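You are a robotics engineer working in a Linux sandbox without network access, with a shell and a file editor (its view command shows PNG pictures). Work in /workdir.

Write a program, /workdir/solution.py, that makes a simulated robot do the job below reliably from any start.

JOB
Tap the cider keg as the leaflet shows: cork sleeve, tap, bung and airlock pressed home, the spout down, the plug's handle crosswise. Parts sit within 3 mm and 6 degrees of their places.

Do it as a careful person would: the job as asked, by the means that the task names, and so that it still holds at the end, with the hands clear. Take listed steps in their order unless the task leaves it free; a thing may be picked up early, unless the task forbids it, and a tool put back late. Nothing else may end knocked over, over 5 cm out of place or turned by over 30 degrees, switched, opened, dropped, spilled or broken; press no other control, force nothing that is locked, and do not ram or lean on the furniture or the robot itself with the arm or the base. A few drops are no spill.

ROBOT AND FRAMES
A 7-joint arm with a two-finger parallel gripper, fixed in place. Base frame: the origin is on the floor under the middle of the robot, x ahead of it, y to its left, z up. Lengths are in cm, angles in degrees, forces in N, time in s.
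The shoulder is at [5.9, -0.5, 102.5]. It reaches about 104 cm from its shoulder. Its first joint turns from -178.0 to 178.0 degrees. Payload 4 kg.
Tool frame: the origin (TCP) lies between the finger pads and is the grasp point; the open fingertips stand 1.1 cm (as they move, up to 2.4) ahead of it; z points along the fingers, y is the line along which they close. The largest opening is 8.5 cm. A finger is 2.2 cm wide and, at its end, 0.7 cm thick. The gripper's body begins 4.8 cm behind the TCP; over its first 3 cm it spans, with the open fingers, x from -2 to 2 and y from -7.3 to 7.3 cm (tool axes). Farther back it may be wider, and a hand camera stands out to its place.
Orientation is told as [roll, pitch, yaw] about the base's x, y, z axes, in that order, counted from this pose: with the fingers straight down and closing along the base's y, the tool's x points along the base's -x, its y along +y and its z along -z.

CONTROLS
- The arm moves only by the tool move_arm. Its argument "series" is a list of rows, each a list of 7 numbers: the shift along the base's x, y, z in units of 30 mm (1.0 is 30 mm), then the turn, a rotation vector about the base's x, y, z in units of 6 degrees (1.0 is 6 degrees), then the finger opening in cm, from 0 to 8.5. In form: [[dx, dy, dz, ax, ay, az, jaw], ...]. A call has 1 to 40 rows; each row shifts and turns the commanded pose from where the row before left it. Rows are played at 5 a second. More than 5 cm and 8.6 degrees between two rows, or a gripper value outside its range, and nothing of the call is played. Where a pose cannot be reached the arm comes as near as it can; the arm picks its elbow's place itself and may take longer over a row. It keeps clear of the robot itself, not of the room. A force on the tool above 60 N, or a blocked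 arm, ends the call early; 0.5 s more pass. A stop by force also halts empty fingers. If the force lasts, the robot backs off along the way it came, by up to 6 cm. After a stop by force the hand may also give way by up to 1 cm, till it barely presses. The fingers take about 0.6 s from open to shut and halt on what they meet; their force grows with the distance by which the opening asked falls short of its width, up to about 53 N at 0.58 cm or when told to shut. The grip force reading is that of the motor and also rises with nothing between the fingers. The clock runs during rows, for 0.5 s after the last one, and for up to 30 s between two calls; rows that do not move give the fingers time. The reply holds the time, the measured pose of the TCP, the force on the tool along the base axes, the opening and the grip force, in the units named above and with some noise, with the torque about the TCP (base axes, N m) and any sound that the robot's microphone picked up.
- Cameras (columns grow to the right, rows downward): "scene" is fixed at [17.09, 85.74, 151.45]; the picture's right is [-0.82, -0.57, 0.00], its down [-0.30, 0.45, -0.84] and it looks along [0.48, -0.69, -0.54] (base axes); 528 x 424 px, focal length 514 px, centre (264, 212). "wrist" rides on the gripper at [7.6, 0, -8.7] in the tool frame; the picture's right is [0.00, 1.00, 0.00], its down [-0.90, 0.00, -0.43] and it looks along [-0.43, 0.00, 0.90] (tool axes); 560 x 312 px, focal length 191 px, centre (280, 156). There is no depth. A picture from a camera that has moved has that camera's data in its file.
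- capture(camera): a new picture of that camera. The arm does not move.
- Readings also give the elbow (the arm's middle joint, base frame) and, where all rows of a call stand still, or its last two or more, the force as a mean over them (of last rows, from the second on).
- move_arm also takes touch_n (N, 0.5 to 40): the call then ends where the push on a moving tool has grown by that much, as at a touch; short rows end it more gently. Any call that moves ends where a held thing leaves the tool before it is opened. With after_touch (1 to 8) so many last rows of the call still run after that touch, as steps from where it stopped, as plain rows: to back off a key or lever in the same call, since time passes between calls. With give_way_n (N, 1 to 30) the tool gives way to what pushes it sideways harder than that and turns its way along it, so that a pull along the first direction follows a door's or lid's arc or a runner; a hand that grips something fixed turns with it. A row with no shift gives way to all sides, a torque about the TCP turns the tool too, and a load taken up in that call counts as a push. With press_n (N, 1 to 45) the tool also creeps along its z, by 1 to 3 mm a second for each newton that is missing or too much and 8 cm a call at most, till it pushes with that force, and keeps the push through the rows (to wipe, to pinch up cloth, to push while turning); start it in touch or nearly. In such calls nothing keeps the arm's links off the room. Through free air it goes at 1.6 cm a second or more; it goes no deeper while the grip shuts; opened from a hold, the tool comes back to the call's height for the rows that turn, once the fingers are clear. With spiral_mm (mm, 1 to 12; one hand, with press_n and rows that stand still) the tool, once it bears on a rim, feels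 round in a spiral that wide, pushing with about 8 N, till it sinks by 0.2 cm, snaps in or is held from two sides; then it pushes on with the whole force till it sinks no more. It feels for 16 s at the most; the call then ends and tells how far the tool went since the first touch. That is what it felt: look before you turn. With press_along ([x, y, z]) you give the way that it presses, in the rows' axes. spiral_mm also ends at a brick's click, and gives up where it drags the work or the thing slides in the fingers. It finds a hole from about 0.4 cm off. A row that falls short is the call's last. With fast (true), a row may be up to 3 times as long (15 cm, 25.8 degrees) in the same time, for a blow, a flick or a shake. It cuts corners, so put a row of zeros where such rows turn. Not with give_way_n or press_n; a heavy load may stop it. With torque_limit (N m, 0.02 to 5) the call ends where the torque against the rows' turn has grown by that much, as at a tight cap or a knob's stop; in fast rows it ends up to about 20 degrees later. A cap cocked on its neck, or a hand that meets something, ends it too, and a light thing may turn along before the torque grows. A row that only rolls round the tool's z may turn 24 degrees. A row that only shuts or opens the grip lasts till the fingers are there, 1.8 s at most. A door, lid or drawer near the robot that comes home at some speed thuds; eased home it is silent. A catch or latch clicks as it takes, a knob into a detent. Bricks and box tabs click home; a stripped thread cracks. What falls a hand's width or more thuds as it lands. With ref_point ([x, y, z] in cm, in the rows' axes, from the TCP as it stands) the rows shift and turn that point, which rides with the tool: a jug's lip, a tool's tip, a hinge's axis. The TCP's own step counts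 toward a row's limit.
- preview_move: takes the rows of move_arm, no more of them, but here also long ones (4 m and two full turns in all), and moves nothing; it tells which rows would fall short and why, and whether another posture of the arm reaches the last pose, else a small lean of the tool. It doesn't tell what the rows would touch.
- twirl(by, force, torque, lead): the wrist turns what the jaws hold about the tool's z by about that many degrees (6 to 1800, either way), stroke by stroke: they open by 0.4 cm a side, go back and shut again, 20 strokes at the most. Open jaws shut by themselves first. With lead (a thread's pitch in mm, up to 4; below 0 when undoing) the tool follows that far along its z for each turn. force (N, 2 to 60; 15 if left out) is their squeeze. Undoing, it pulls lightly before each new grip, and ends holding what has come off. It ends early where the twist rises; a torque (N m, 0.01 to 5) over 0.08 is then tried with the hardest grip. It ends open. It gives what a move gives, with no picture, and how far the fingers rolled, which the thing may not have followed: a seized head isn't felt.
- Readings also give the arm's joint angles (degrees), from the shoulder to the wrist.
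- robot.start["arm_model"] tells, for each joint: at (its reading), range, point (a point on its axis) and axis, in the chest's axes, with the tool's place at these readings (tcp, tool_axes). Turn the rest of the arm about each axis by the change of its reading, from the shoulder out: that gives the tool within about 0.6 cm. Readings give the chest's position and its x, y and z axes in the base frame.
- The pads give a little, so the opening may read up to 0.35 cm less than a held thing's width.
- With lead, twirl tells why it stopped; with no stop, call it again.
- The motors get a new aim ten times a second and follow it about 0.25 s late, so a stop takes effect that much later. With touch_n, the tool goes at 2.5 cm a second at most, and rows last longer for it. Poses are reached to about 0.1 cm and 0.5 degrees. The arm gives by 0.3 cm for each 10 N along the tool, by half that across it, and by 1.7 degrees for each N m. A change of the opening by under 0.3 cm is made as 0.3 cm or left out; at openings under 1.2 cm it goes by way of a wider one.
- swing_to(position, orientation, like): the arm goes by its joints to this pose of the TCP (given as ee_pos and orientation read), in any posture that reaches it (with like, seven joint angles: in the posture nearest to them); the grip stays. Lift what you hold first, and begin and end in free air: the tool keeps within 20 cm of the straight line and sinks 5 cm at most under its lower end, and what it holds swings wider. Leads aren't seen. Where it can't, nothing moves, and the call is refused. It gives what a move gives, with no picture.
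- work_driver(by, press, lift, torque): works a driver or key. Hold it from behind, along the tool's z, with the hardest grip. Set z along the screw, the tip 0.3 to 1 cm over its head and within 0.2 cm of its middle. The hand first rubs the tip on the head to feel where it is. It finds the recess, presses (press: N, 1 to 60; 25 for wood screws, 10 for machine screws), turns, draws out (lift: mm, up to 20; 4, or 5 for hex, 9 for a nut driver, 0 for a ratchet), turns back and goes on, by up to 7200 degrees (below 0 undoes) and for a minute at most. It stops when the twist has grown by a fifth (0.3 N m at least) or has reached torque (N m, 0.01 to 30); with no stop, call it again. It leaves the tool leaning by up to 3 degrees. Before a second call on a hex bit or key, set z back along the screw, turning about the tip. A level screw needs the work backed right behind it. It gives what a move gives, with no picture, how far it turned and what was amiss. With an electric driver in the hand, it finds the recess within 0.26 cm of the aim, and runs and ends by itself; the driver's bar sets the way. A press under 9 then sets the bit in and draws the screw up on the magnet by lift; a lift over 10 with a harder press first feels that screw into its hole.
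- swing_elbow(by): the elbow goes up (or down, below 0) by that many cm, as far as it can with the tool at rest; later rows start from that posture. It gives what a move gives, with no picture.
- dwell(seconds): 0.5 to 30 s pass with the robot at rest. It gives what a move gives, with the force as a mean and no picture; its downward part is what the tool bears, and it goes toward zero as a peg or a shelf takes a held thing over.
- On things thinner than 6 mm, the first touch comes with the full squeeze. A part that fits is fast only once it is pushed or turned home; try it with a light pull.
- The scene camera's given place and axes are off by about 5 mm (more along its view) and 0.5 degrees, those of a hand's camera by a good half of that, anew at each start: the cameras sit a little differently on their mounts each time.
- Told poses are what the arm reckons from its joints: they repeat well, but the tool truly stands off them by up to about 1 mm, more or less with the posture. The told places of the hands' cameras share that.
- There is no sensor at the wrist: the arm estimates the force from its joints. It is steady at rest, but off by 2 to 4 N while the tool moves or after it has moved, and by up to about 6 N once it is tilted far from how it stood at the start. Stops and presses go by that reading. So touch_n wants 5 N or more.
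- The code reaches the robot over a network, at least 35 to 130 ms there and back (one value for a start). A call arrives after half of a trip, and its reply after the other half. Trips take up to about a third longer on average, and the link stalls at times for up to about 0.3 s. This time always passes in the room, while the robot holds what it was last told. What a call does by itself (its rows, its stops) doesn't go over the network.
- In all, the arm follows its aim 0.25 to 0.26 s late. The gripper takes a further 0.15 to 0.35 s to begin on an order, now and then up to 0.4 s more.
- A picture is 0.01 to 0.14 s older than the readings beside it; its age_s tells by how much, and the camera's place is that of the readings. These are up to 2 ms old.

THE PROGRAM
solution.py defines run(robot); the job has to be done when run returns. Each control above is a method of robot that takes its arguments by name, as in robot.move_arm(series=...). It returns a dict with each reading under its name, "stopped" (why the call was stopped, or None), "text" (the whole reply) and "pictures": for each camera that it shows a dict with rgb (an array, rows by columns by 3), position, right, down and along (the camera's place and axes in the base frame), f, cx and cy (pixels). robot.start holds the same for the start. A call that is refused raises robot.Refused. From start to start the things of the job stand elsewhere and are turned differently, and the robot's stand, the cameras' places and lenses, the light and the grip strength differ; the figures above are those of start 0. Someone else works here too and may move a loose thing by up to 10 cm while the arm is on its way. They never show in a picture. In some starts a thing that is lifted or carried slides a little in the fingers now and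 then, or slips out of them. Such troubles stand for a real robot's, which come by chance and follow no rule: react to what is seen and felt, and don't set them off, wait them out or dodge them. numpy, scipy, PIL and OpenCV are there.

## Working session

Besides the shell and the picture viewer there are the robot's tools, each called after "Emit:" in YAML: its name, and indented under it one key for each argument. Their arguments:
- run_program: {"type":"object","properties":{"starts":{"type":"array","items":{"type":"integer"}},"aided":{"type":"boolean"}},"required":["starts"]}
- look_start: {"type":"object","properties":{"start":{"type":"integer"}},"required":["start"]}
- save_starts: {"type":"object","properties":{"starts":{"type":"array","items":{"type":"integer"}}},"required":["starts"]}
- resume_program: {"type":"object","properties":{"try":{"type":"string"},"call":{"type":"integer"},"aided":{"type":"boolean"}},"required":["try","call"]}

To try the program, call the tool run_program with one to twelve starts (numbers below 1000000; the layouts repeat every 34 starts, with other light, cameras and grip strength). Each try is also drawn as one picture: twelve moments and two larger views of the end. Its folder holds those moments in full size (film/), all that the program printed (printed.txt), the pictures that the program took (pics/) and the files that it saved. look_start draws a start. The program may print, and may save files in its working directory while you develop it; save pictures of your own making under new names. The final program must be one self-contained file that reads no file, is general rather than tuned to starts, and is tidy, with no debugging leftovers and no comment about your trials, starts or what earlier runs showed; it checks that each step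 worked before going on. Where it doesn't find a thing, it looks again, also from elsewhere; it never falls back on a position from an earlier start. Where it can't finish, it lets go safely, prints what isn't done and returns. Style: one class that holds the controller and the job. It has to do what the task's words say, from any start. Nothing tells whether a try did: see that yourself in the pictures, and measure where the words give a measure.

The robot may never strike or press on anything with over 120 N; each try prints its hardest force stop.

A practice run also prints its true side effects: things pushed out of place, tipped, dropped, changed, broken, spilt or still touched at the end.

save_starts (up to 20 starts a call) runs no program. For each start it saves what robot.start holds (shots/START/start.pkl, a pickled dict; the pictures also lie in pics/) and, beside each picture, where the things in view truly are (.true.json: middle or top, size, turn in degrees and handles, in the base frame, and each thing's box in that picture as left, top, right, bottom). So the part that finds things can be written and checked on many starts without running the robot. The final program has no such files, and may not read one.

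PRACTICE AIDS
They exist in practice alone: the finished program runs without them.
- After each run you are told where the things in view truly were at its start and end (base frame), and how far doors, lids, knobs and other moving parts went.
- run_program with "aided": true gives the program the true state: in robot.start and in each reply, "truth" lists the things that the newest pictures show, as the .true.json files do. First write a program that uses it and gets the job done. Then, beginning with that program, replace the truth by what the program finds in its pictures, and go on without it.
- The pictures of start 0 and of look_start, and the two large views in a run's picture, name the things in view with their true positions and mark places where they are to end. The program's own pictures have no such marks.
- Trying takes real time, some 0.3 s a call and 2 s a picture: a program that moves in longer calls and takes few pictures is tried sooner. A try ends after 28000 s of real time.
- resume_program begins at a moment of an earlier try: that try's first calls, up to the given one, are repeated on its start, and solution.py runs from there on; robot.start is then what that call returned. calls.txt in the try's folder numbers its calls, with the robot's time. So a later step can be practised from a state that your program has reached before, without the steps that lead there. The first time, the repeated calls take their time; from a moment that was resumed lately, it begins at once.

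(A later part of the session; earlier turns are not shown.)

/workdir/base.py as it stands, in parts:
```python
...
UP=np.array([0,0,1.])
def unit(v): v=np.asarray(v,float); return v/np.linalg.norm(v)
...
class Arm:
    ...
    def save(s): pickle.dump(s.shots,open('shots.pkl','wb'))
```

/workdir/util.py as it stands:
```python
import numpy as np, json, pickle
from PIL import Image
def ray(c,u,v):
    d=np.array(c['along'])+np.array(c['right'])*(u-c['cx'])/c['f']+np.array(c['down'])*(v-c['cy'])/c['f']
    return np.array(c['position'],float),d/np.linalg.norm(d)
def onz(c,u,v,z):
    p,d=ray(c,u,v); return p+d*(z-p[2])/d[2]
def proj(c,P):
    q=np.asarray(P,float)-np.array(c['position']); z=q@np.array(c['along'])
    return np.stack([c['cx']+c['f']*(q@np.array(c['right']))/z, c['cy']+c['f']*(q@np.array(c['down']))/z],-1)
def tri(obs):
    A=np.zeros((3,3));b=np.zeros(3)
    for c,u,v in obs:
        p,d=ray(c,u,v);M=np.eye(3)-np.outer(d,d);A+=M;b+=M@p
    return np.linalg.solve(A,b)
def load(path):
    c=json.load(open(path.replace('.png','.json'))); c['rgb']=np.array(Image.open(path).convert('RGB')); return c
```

View /workdir/pics/a0.png

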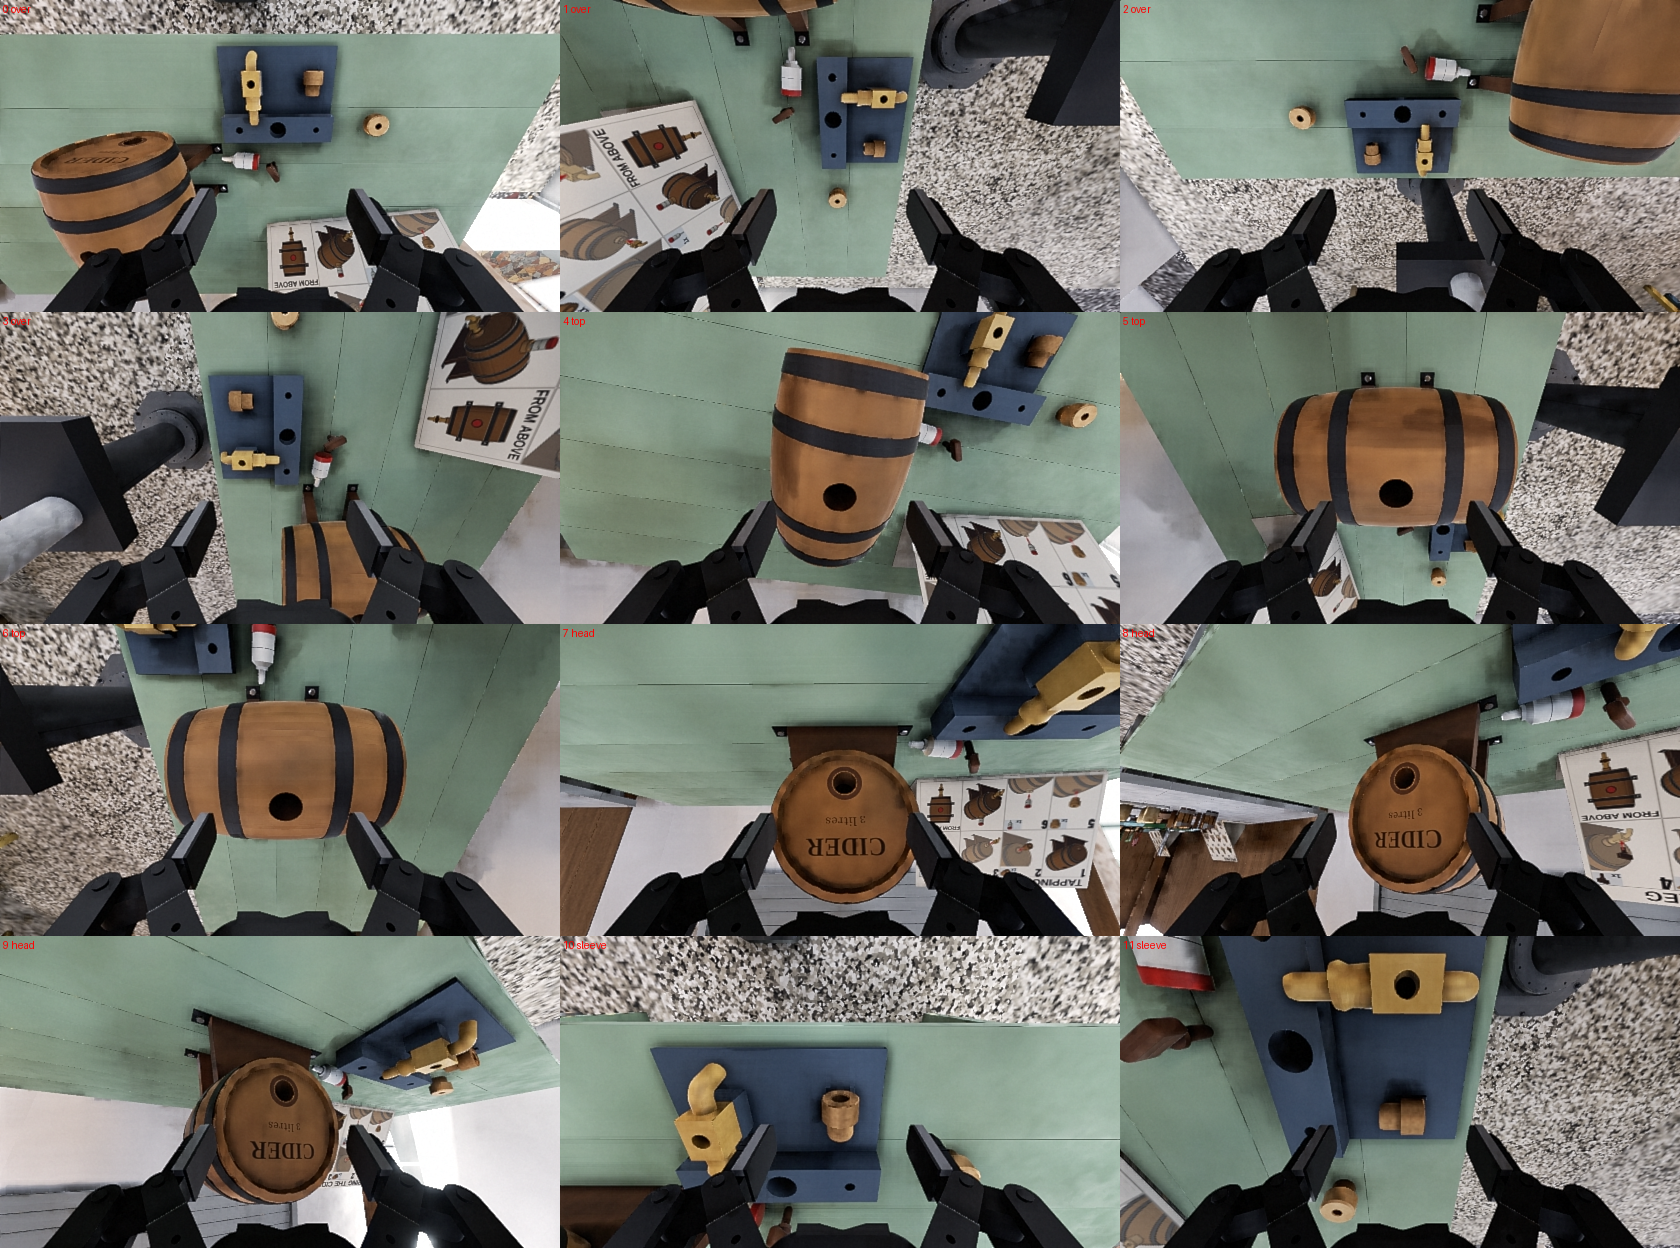

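View /workdir/pics/a1.png

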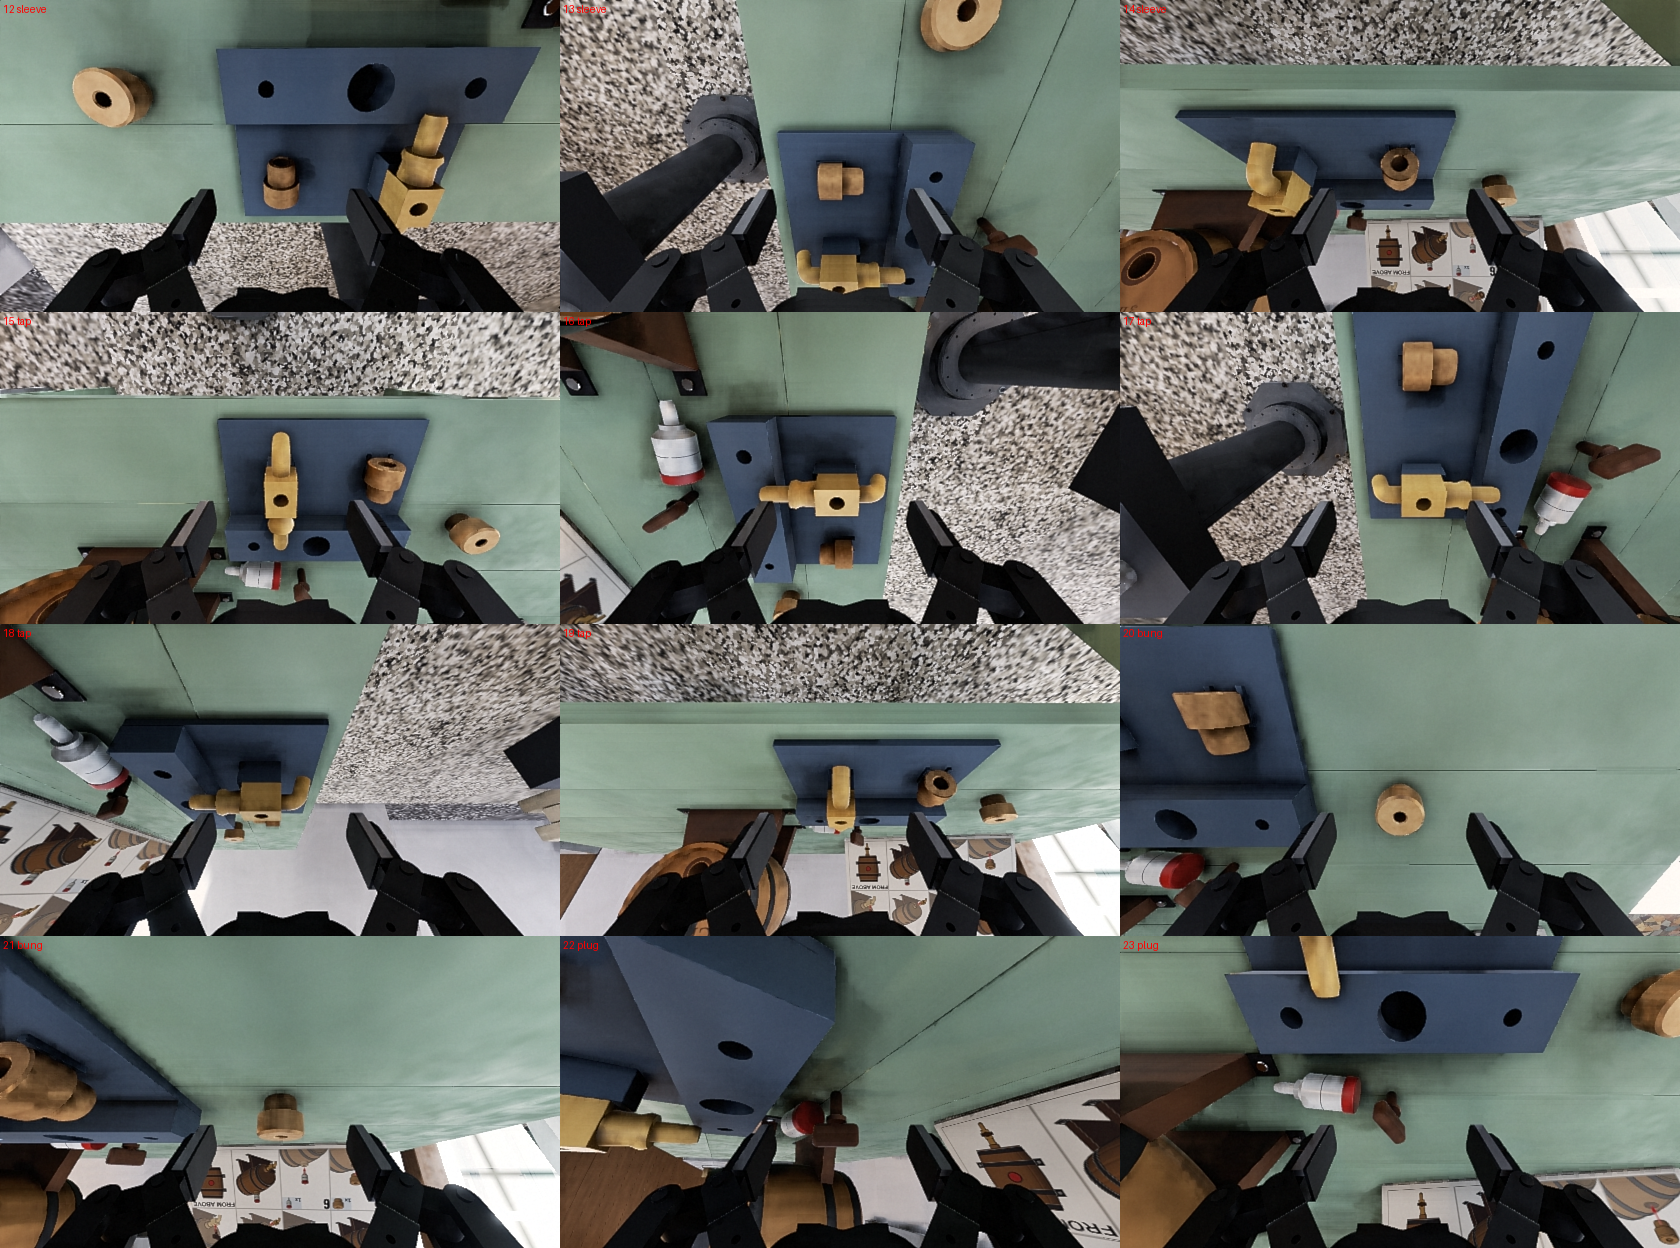

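View /workdir/pics/a2.png

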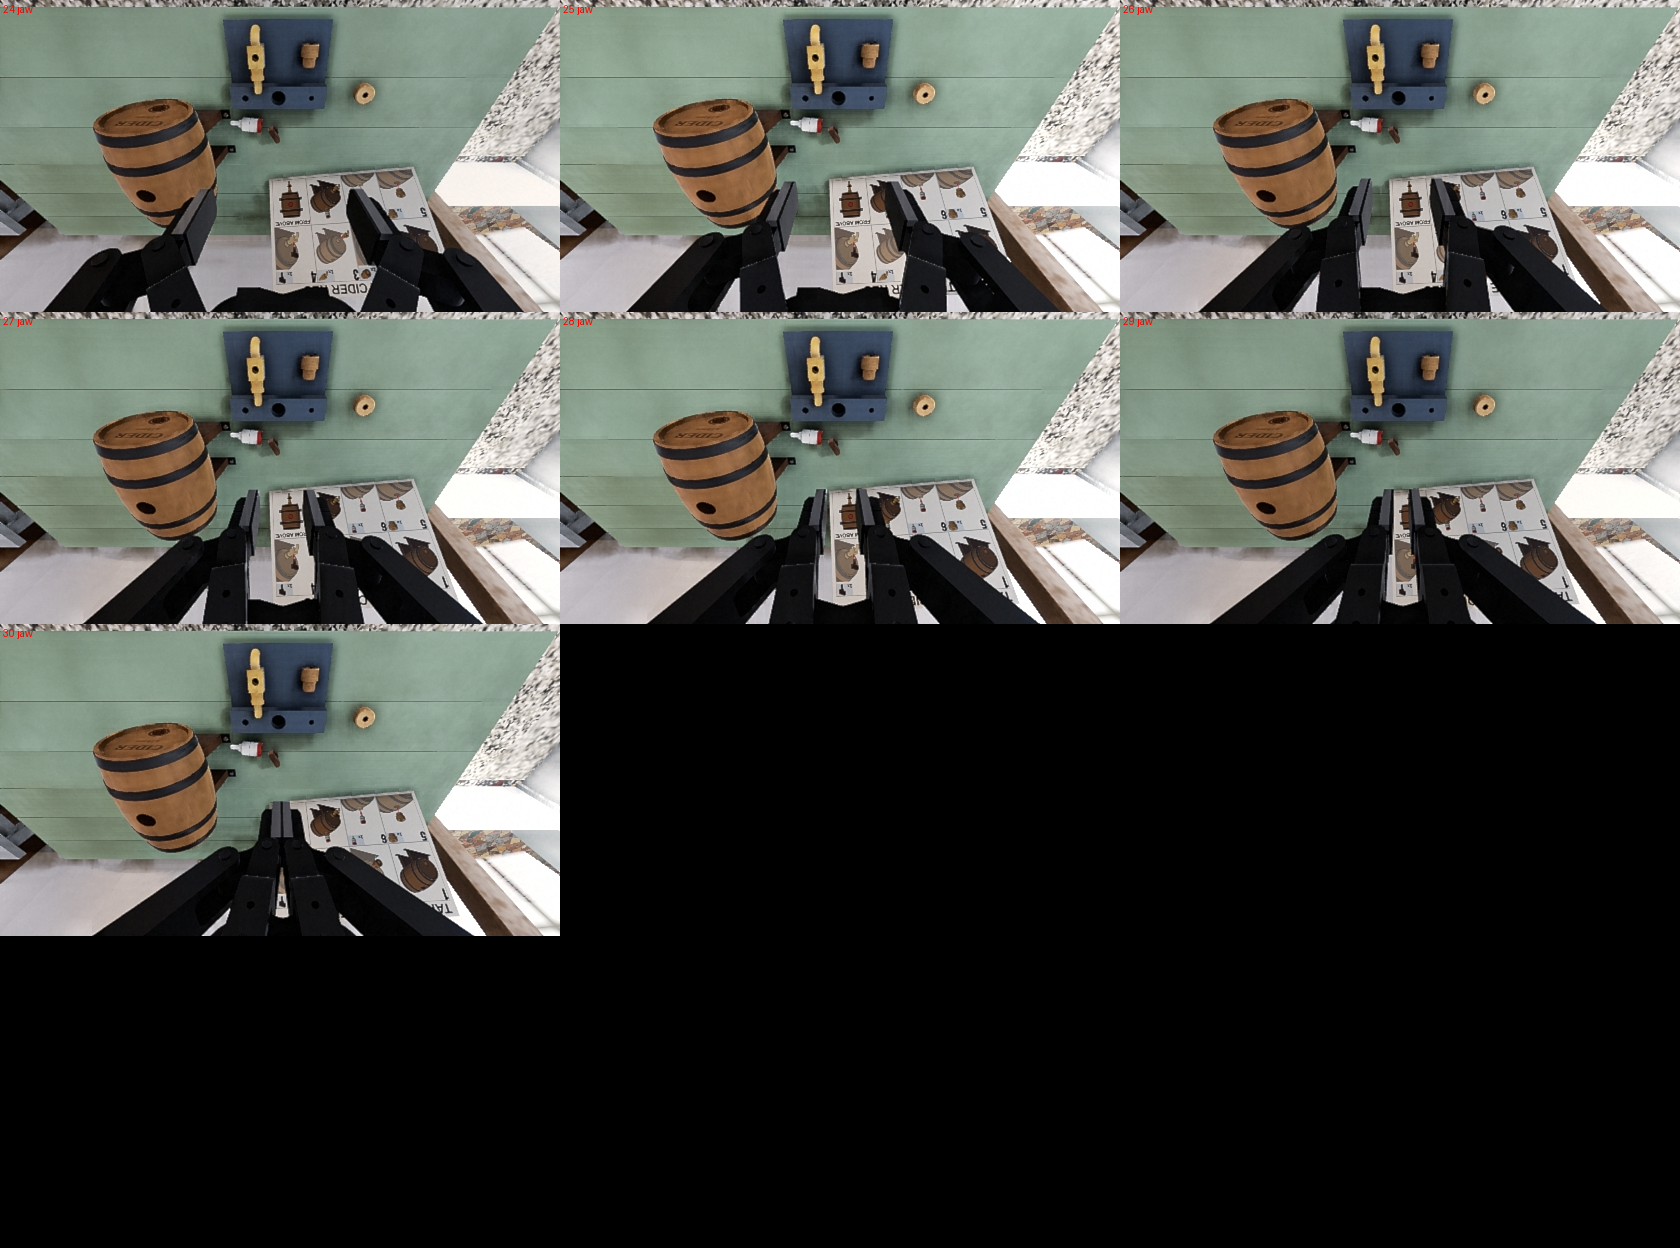

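```bash
cd /workdir; cat > crop.py <<'EOF'
import pickle,sys
from PIL import Image, ImageDraw
def sheet(items,out,cols=3,size=520):
    W=Image.new('RGB',(size*cols,size*((len(items)+cols-1)//cols)))
    for j,(rgb,u,v,h,tag) in enumerate(items):
        im=Image.fromarray(rgb).crop((u-h,v-h,u+h,v+h)).resize((size,size),Image.BICUBIC); ImageDraw.Draw(im).text((3,3),f'{tag} ({u},{v}) +-{h}',fill='red')
        W.paste(im,((j%cols)*size,(j//cols)*size))
    W.save(out)
EOF
python3 -c "
from crop import *
S=pickle.load(open('runs/006_start0/shots.pkl','rb'))
sheet([(S[i]['rgb'],u,v,h,i) for i,u,v,h in [(13,280,182,35),(17,315,180,70),(18,250,175,70),(21,280,180,35),(22,270,185,45),(23,195,155,52),(7,284,160,35),(16,115,150,75),(11,260,60,110)]],'pics/a.png')
"
```

```text
(no output)
```

View /workdir/pics/a.png

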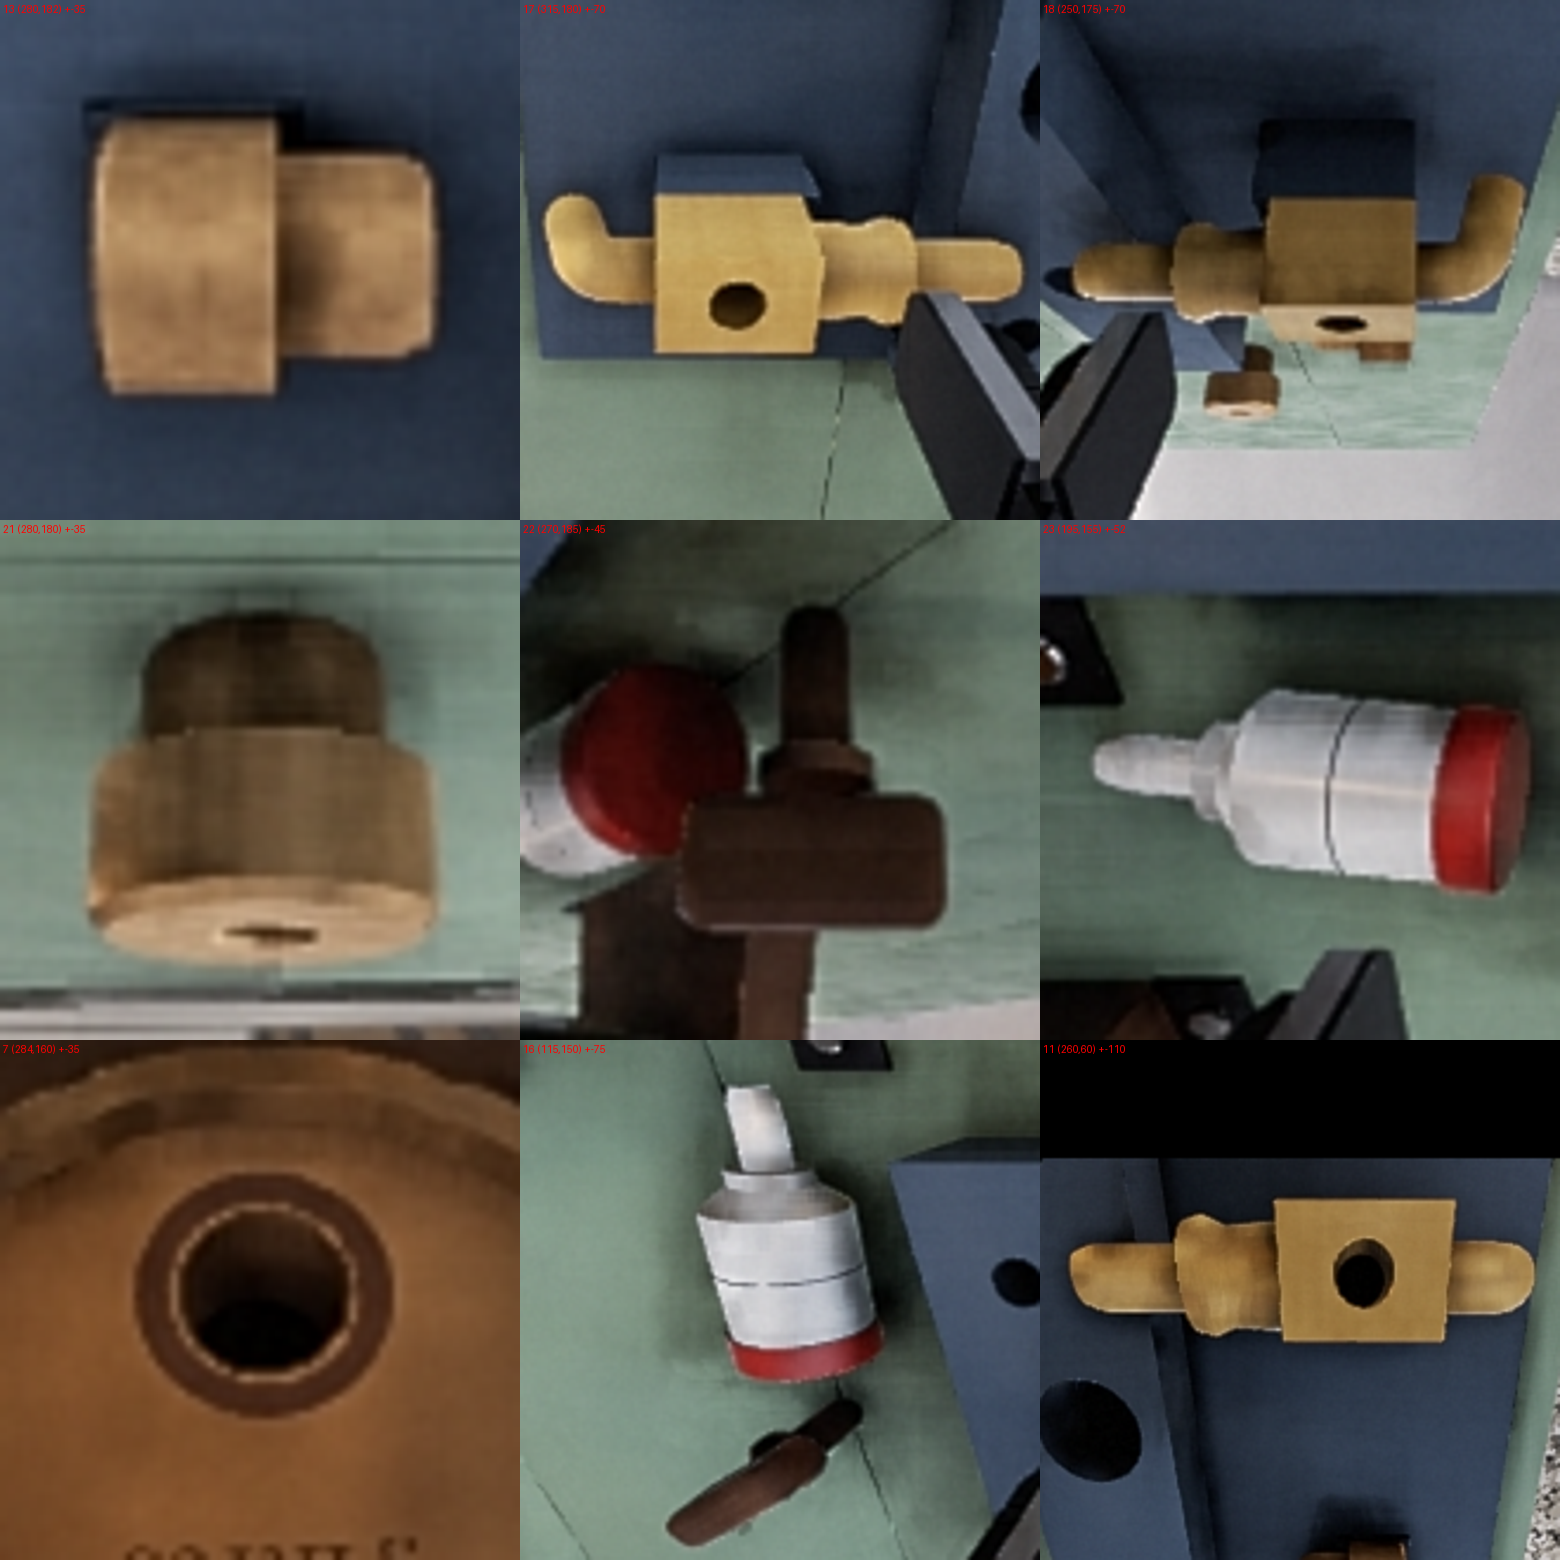

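```bash
cd /workdir; cat > fitdev.py <<'EOF'
"""offline shape fitting"""
import numpy as np, cv2, pickle
from scipy.spatial import ConvexHull
from scipy.spatial.transform import Rotation as Rot
from scipy.optimize import least_squares
from base import unit, frame, hdir, UP, rpy
def pose(R=np.eye(3),t=(0,0,0)):
    T=np.eye(4); T[:3,:3]=R; T[:3,3]=t; return T
def app(T,P): return np.asarray(P,float)@T[:3,:3].T+T[:3,3]
def twist(x): return pose(Rot.from_rotvec(x[3:]).as_matrix(),x[:3])
def lathe(prof,n=32):
    a=np.arange(n)*2*np.pi/n
    return np.array([[r*np.cos(t),r*np.sin(t),z] for r,z in prof for t in a])
def box(x0,x1,y0,y1,z0,z1): return np.array([[x,y,z] for x in(x0,x1) for y in(y0,y1) for z in(z0,z1)],float)
def topo(V):
    h=ConvexHull(V); E={}
    for f,(s,nb) in enumerate(zip(h.simplices,h.neighbors)):
        for k in range(3):
            g=nb[k]
            if f<g and h.equations[f,:3]@h.equations[g,:3]<0.99999: E[len(E)]=(s[(k+1)%3],s[(k+2)%3],f,g)
    E=np.array(list(E.values()))
    return dict(V=V,e=E[:,:2],f1=h.equations[E[:,2]],f2=h.equations[E[:,3]],pl=np.unique(h.equations.round(5),axis=0))
def hidden(pl,C,X,shrink=0.04):
    a=pl[:,:3]@C+pl[:,3]+shrink; b=(X-C)@pl[:,:3].T
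    with np.errstate(divide='ignore',invalid='ignore'): t=-a/b
    t0=np.where(b<0,t,-9).max(1); t1=np.where(b>0,t,9).min(1)
    return (t0<t1)&(t0<1)&(t1>0)
def camT(c): 
    R=np.array([c['right'],c['down'],c['along']]).T
    u,_,v=np.linalg.svd(R); return pose(u@v,c['position'])
def proj(c,P): return P[:,:2]/P[:,2:]*c['f']+[c['cx']-.5,c['cy']-.5]
def tip(w): return 2.42-5.75+np.sqrt(5.75**2-(w/2-0.57)**2)
def fingers(w):
    t=tip(w); out=[]
    for s in(-1,1):
        m=np.array([1,s,1]); h=w/2
        out.append(box(-1.15,1.15,h,h+0.8,t-3.8,t)*m)
        out.append(np.vstack([box(-.9,.9,h+.5,h+1.2,t-1.6,t-1.5),box(-1.4,1.4,h+.1,h+3.3,t-5.9,t-4.5)])*m)
        out.append(np.vstack([box(-2,2,h+.1,h+1.5,t-5,t-3.9),box(-2,2,.6,2,-8.4,-7.2)])*m)
        out.append(np.vstack([box(-1.4,1.4,h+1.8,h+3.3,t-5.9,t-4.5),box(-1.4,1.4,3,5.3+.2*w,-9.4,-6.8)])*m)
    out.append(box(-3,3,-3.8,3.8,-10,-6.3))
    return out
def ring(c,ax,r,n=32,radial=0):
    ax=unit(ax); u=unit(np.cross(ax,[.3,.5,.8])); v=np.cross(ax,u); a=np.arange(n+1)*2*np.pi/n
    d=np.outer(np.cos(a),u)+np.outer(np.sin(a),v)
    return np.array(c)+r*d,(d if radial else np.tile(ax,(n+1,1)))
def verts(model): return np.vstack(list(model[0])+[m[0] for m in model[1]])
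def samples(model,tp,C,f,gap=3.0):
    """index pairs and fractions of contour samples as seen from C"""
    I=[];off=0
    for V,s in zip(model[0],tp):
        a=s['f1'][:,:3]@C+s['f1'][:,3]>0; b=s['f2'][:,:3]@C+s['f2'][:,3]>0
        sharp=(s['f1'][:,:3]*s['f2'][:,:3]).sum(1)<0.4
        I.append(s['e'][(a!=b)|(a&b&sharp)]+off); off+=len(V)
    for P,N in model[1]:
        d=C-P[:-1]; k=np.nonzero((d*N[:-1]).sum(1)>0.2*np.linalg.norm(d,axis=1))[0]
        I.append(np.stack([k,k+1],1)+off); off+=len(P)
    I=np.vstack(I); V=verts(model); A,B=V[I[:,0]],V[I[:,1]]
    a=(A-C)/np.linalg.norm(A-C,axis=1)[:,None]; b=(B-C)/np.linalg.norm(B-C,axis=1)[:,None]
    L=np.cumsum(np.linalg.norm(a-b,axis=1)*f/gap); s=np.arange(.5,L[-1]); k=np.searchsorted(L,s)
    L0=np.r_[0,L[:-1]]
    return I[k],(s-L0[k])/(L[k]-L0[k])
def search(c,uv,n,reach):
    s=np.arange(-reach-1.5,reach+1.6,.5); t=n[:,::-1]*[1,-1]; pr=0
    for k in(-1,0,1):
        g=(uv[:,None]+s[None,:,None]*n[:,None]+k*t[:,None]).astype(np.float32)
        pr=pr+cv2.remap(c['img'],g[...,0],g[...,1],cv2.INTER_CUBIC)/3
    G=np.linalg.norm(pr[:,2:]-pr[:,:-2],axis=2); s=s[1:-1]
    pk=(G[:,1:-1]>=G[:,2:])&(G[:,1:-1]>G[:,:-2])
    sc=np.where(pk,np.minimum(G[:,1:-1],40)*np.exp(-.5*(s[1:-1]/(.6*reach))**2),0); k=sc.argmax(1)+1; r=np.arange(len(k))
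    g0,g1,g2=G[r,k-1],G[r,k],G[r,k+1]
    d=s[k]+.25*(g0-g2)/np.minimum(g0-2*g1+g2,-1e-6)
    return d,np.clip((g1-4)/16,0,1)*(sc.max(1)>0)
def prep(S):
    for c in S:
        c['img']=cv2.GaussianBlur(np.sqrt(c['rgb'].astype(np.float32)*128),(0,0),.6); c['T']=camT(c); c['tool']=pose(c['R'],c['p'])
        c['hand']=[topo(app(c['tool'],V))['pl'] for V in fingers(c['w'])]
def gather(S,objs,P,reach,only=None):
    obs=[]; he=twist(np.r_[[P[k] for k in('hx','hy','hz')],np.radians([P[k] for k in('ha','hb','hc')])])
    M={k:f(P) for k,f in objs.items()}; TP={k:[topo(V) for V in m[0][0]] for k,m in M.items()}
    for i,c in enumerate(S):
        T=c['T']@he; Ti=np.linalg.inv(T)
        for k,(m,To) in M.items():
            if only and k not in only: continue
            C=app(np.linalg.inv(To),T[:3,3]); I,fr=samples(m,TP[k],C,c['f']); V=app(To,verts(m))
            X=V[I[:,0]]+fr[:,None]*(V[I[:,1]]-V[I[:,0]]); Xc=app(Ti,X); ok=Xc[:,2]>2; uv=proj(c,Xc)
            ok&=(uv>8).all(1)&(uv<[552,304]).all(1)
            if not ok.any(): continue
            I,fr,X,uv=I[ok],fr[ok],X[ok],uv[ok]; ok=np.ones(len(X),bool)
            for k2,(m2,T2) in M.items():
                J=np.linalg.inv(T2)
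                for s in TP[k2]: ok&=~hidden(s['pl'],app(J,T[:3,3]),app(J,X),.04 if k2==k else -.05)
            for pl in c['hand']: ok&=~hidden(pl,T[:3,3],X,-.15)
            if ok.sum()<3: continue
            I,fr,X,uv=I[ok],fr[ok],X[ok],uv[ok]
            t=proj(c,app(Ti,X+.01*(V[I[:,1]]-V[I[:,0]])))-uv; n=t[:,::-1]*[1,-1]/np.linalg.norm(t,axis=1)[:,None]
            d,w=search(c,uv,n,reach); obs.append((i,k,I,fr,n,uv+d[:,None]*n,w,uv))
    return obs
def solve(S,objs,P,free,reach,only=None,prior=0.3):
    obs=gather(S,objs,P,reach,only); x0=np.array([P[k] for k in free],float)
    def res(x):
        Q=dict(P,**dict(zip(free,x))); he=twist(np.r_[[Q[k] for k in('hx','hy','hz')],np.radians([Q[k] for k in('ha','hb','hc')])])
        V={}
        for k,f in objs.items():
            if only and k not in only: continue
            m,To=f(Q); V[k]=app(To,verts(m))
        Ti=[np.linalg.inv(c['T']@he) for c in S]; r=[]
        for i,k,I,fr,n,uv,w,_ in obs:
            X=V[k][I[:,0]]+fr[:,None]*(V[k][I[:,1]]-V[k][I[:,0]])
            r.append(((proj(S[i],app(Ti[i],X))-uv)*n).sum(1))
        return np.concatenate(r)
    w=np.concatenate([o[6] for o in obs]); r0=res(x0)
    J=np.stack([(res(x0+1e-4*e)-r0)/1e-4 for e in np.eye(len(x0))],1); x=np.zeros(len(x0))
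    for it in range(8):
        r=r0+J@x; ww=w/(1+(r/(.25*reach))**2); H=J.T@(J*ww[:,None])+np.eye(len(x))/prior**2
        x=-np.linalg.solve(H,J.T@(ww*r0))
    r=r0+J@x
    P.update(zip(free,x0+x)); print('reach',reach,'n',len(r),'med',np.median(np.abs(r[w>.5])).round(3),'step',np.abs(x).max().round(3))
    return obs
def draw(S,obs,ids,out,k=3,cols=2,crop=None):
    ims=[]
    for i in ids:
        im=cv2.resize(S[i]['rgb'],None,fx=k,fy=k,interpolation=cv2.INTER_CUBIC); pts=[]
        for o in obs:
            if o[0]==i and (crop is None or o[1]==crop):
                for p in o[7]: cv2.circle(im,tuple(np.round((p+.5)*k-.5).astype(int)),1,(0,255,255),-1); pts.append(p)
        if crop:
            if not pts: continue
            pts=(np.array(pts)+.5)*k; m=(pts.min(0)+pts.max(0))/2; h=int(np.ptp(pts,axis=0).max()*.6)+10
            im=cv2.resize(cv2.getRectSubPix(im,(2*h,2*h),tuple(map(float,m))),(400,400),interpolation=cv2.INTER_AREA)
        cv2.putText(im,str(i),(3,18),0,.6,(255,0,0),2); ims.append(im)
    while len(ims)%cols: ims.append(ims[0]*0)
    cv2.imwrite(out,np.vstack([np.hstack(ims[j:j+cols]) for j in range(0,len(ims),cols)])[...,::-1])
EOF
cat > t1.py <<'EOF'
from util import *
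S=pickle.load(open('runs/006_start0/shots.pkl','rb'))
np.set_printoptions(precision=2,suppress=True)
T=lambda *a: print(tri([(S[i],u,v) for i,u,v in a]))
T((4,279,185),(5,276,181),(6,286,183))
T((7,284,157),(8,284,152),(9,283,154))
T((7,284,204),(8,295,197),(9,265,194))
for i,u,v in [(5,248,67),(5,308,67),(6,253,68),(6,312,68)]: print(onz(S[i],u,v,74.2))
for i,u,v in [(0,218,46),(0,338,46)]: print(onz(S[i],u,v,74.8))
for i,u,v in [(0,222,116),(0,333,115),(0,224,142),(0,331,142),(12,217,49),(12,541,47),(12,224,124),(12,504,122),(12,266,89),(12,371,88),(12,476,88)]: print(onz(S[i],u,v,77.4))
for i,u,v in [(24,269,180),(24,413,167),(24,466,276)]: print(onz(S[i],u,v,74.))
EOF
python3 t1.py
python3 -c "
from crop import *
import numpy as np
L=lambda p: np.array(Image.open(p).convert('RGB'))
sheet([(L('shots/6/pics/000_scene.png'),400,95,70,6),(L('shots/14/pics/000_scene.png'),355,150,80,14),(L('shots/9/pics/000_scene.png'),410,240,90,9),(L('shots/3/pics/000_scene.png'),300,85,70,3),(L('shots/3/pics/000_scene.png'),130,220,110,3),(L('shots/3/pics/000_scene.png'),275,210,70,3)],'pics/a.png')
"
```

```text
[69.44 -2.01 95.71]
[59.15 -1.99 83.93]
[62.44 -2.27 88.11]
[ 74.33 -10.84  74.2 ]
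[ 64.2  -10.82  74.2 ]
[64.45  6.89 74.2 ]
[74.45  6.88 74.2 ]
[45.93 10.04 74.8 ]
[45.98 29.68 74.8 ]
[56.84  9.97 77.4 ]
[56.71 29.45 77.4 ]
[61.71  9.7  77.4 ]
[61.77 29.66 77.4 ]
[61.56 29.46 77.4 ]
[61.61  9.79 77.4 ]
[56.88 29.65 77.4 ]
[56.95  9.67 77.4 ]
[59.24 26.57 77.4 ]
[59.28 19.63 77.4 ]
[59.26 12.69 77.4 ]
[85.84 16.71 74.  ]
[80.71 58.65 74.  ]
[151.1 113.9  74. ]
```

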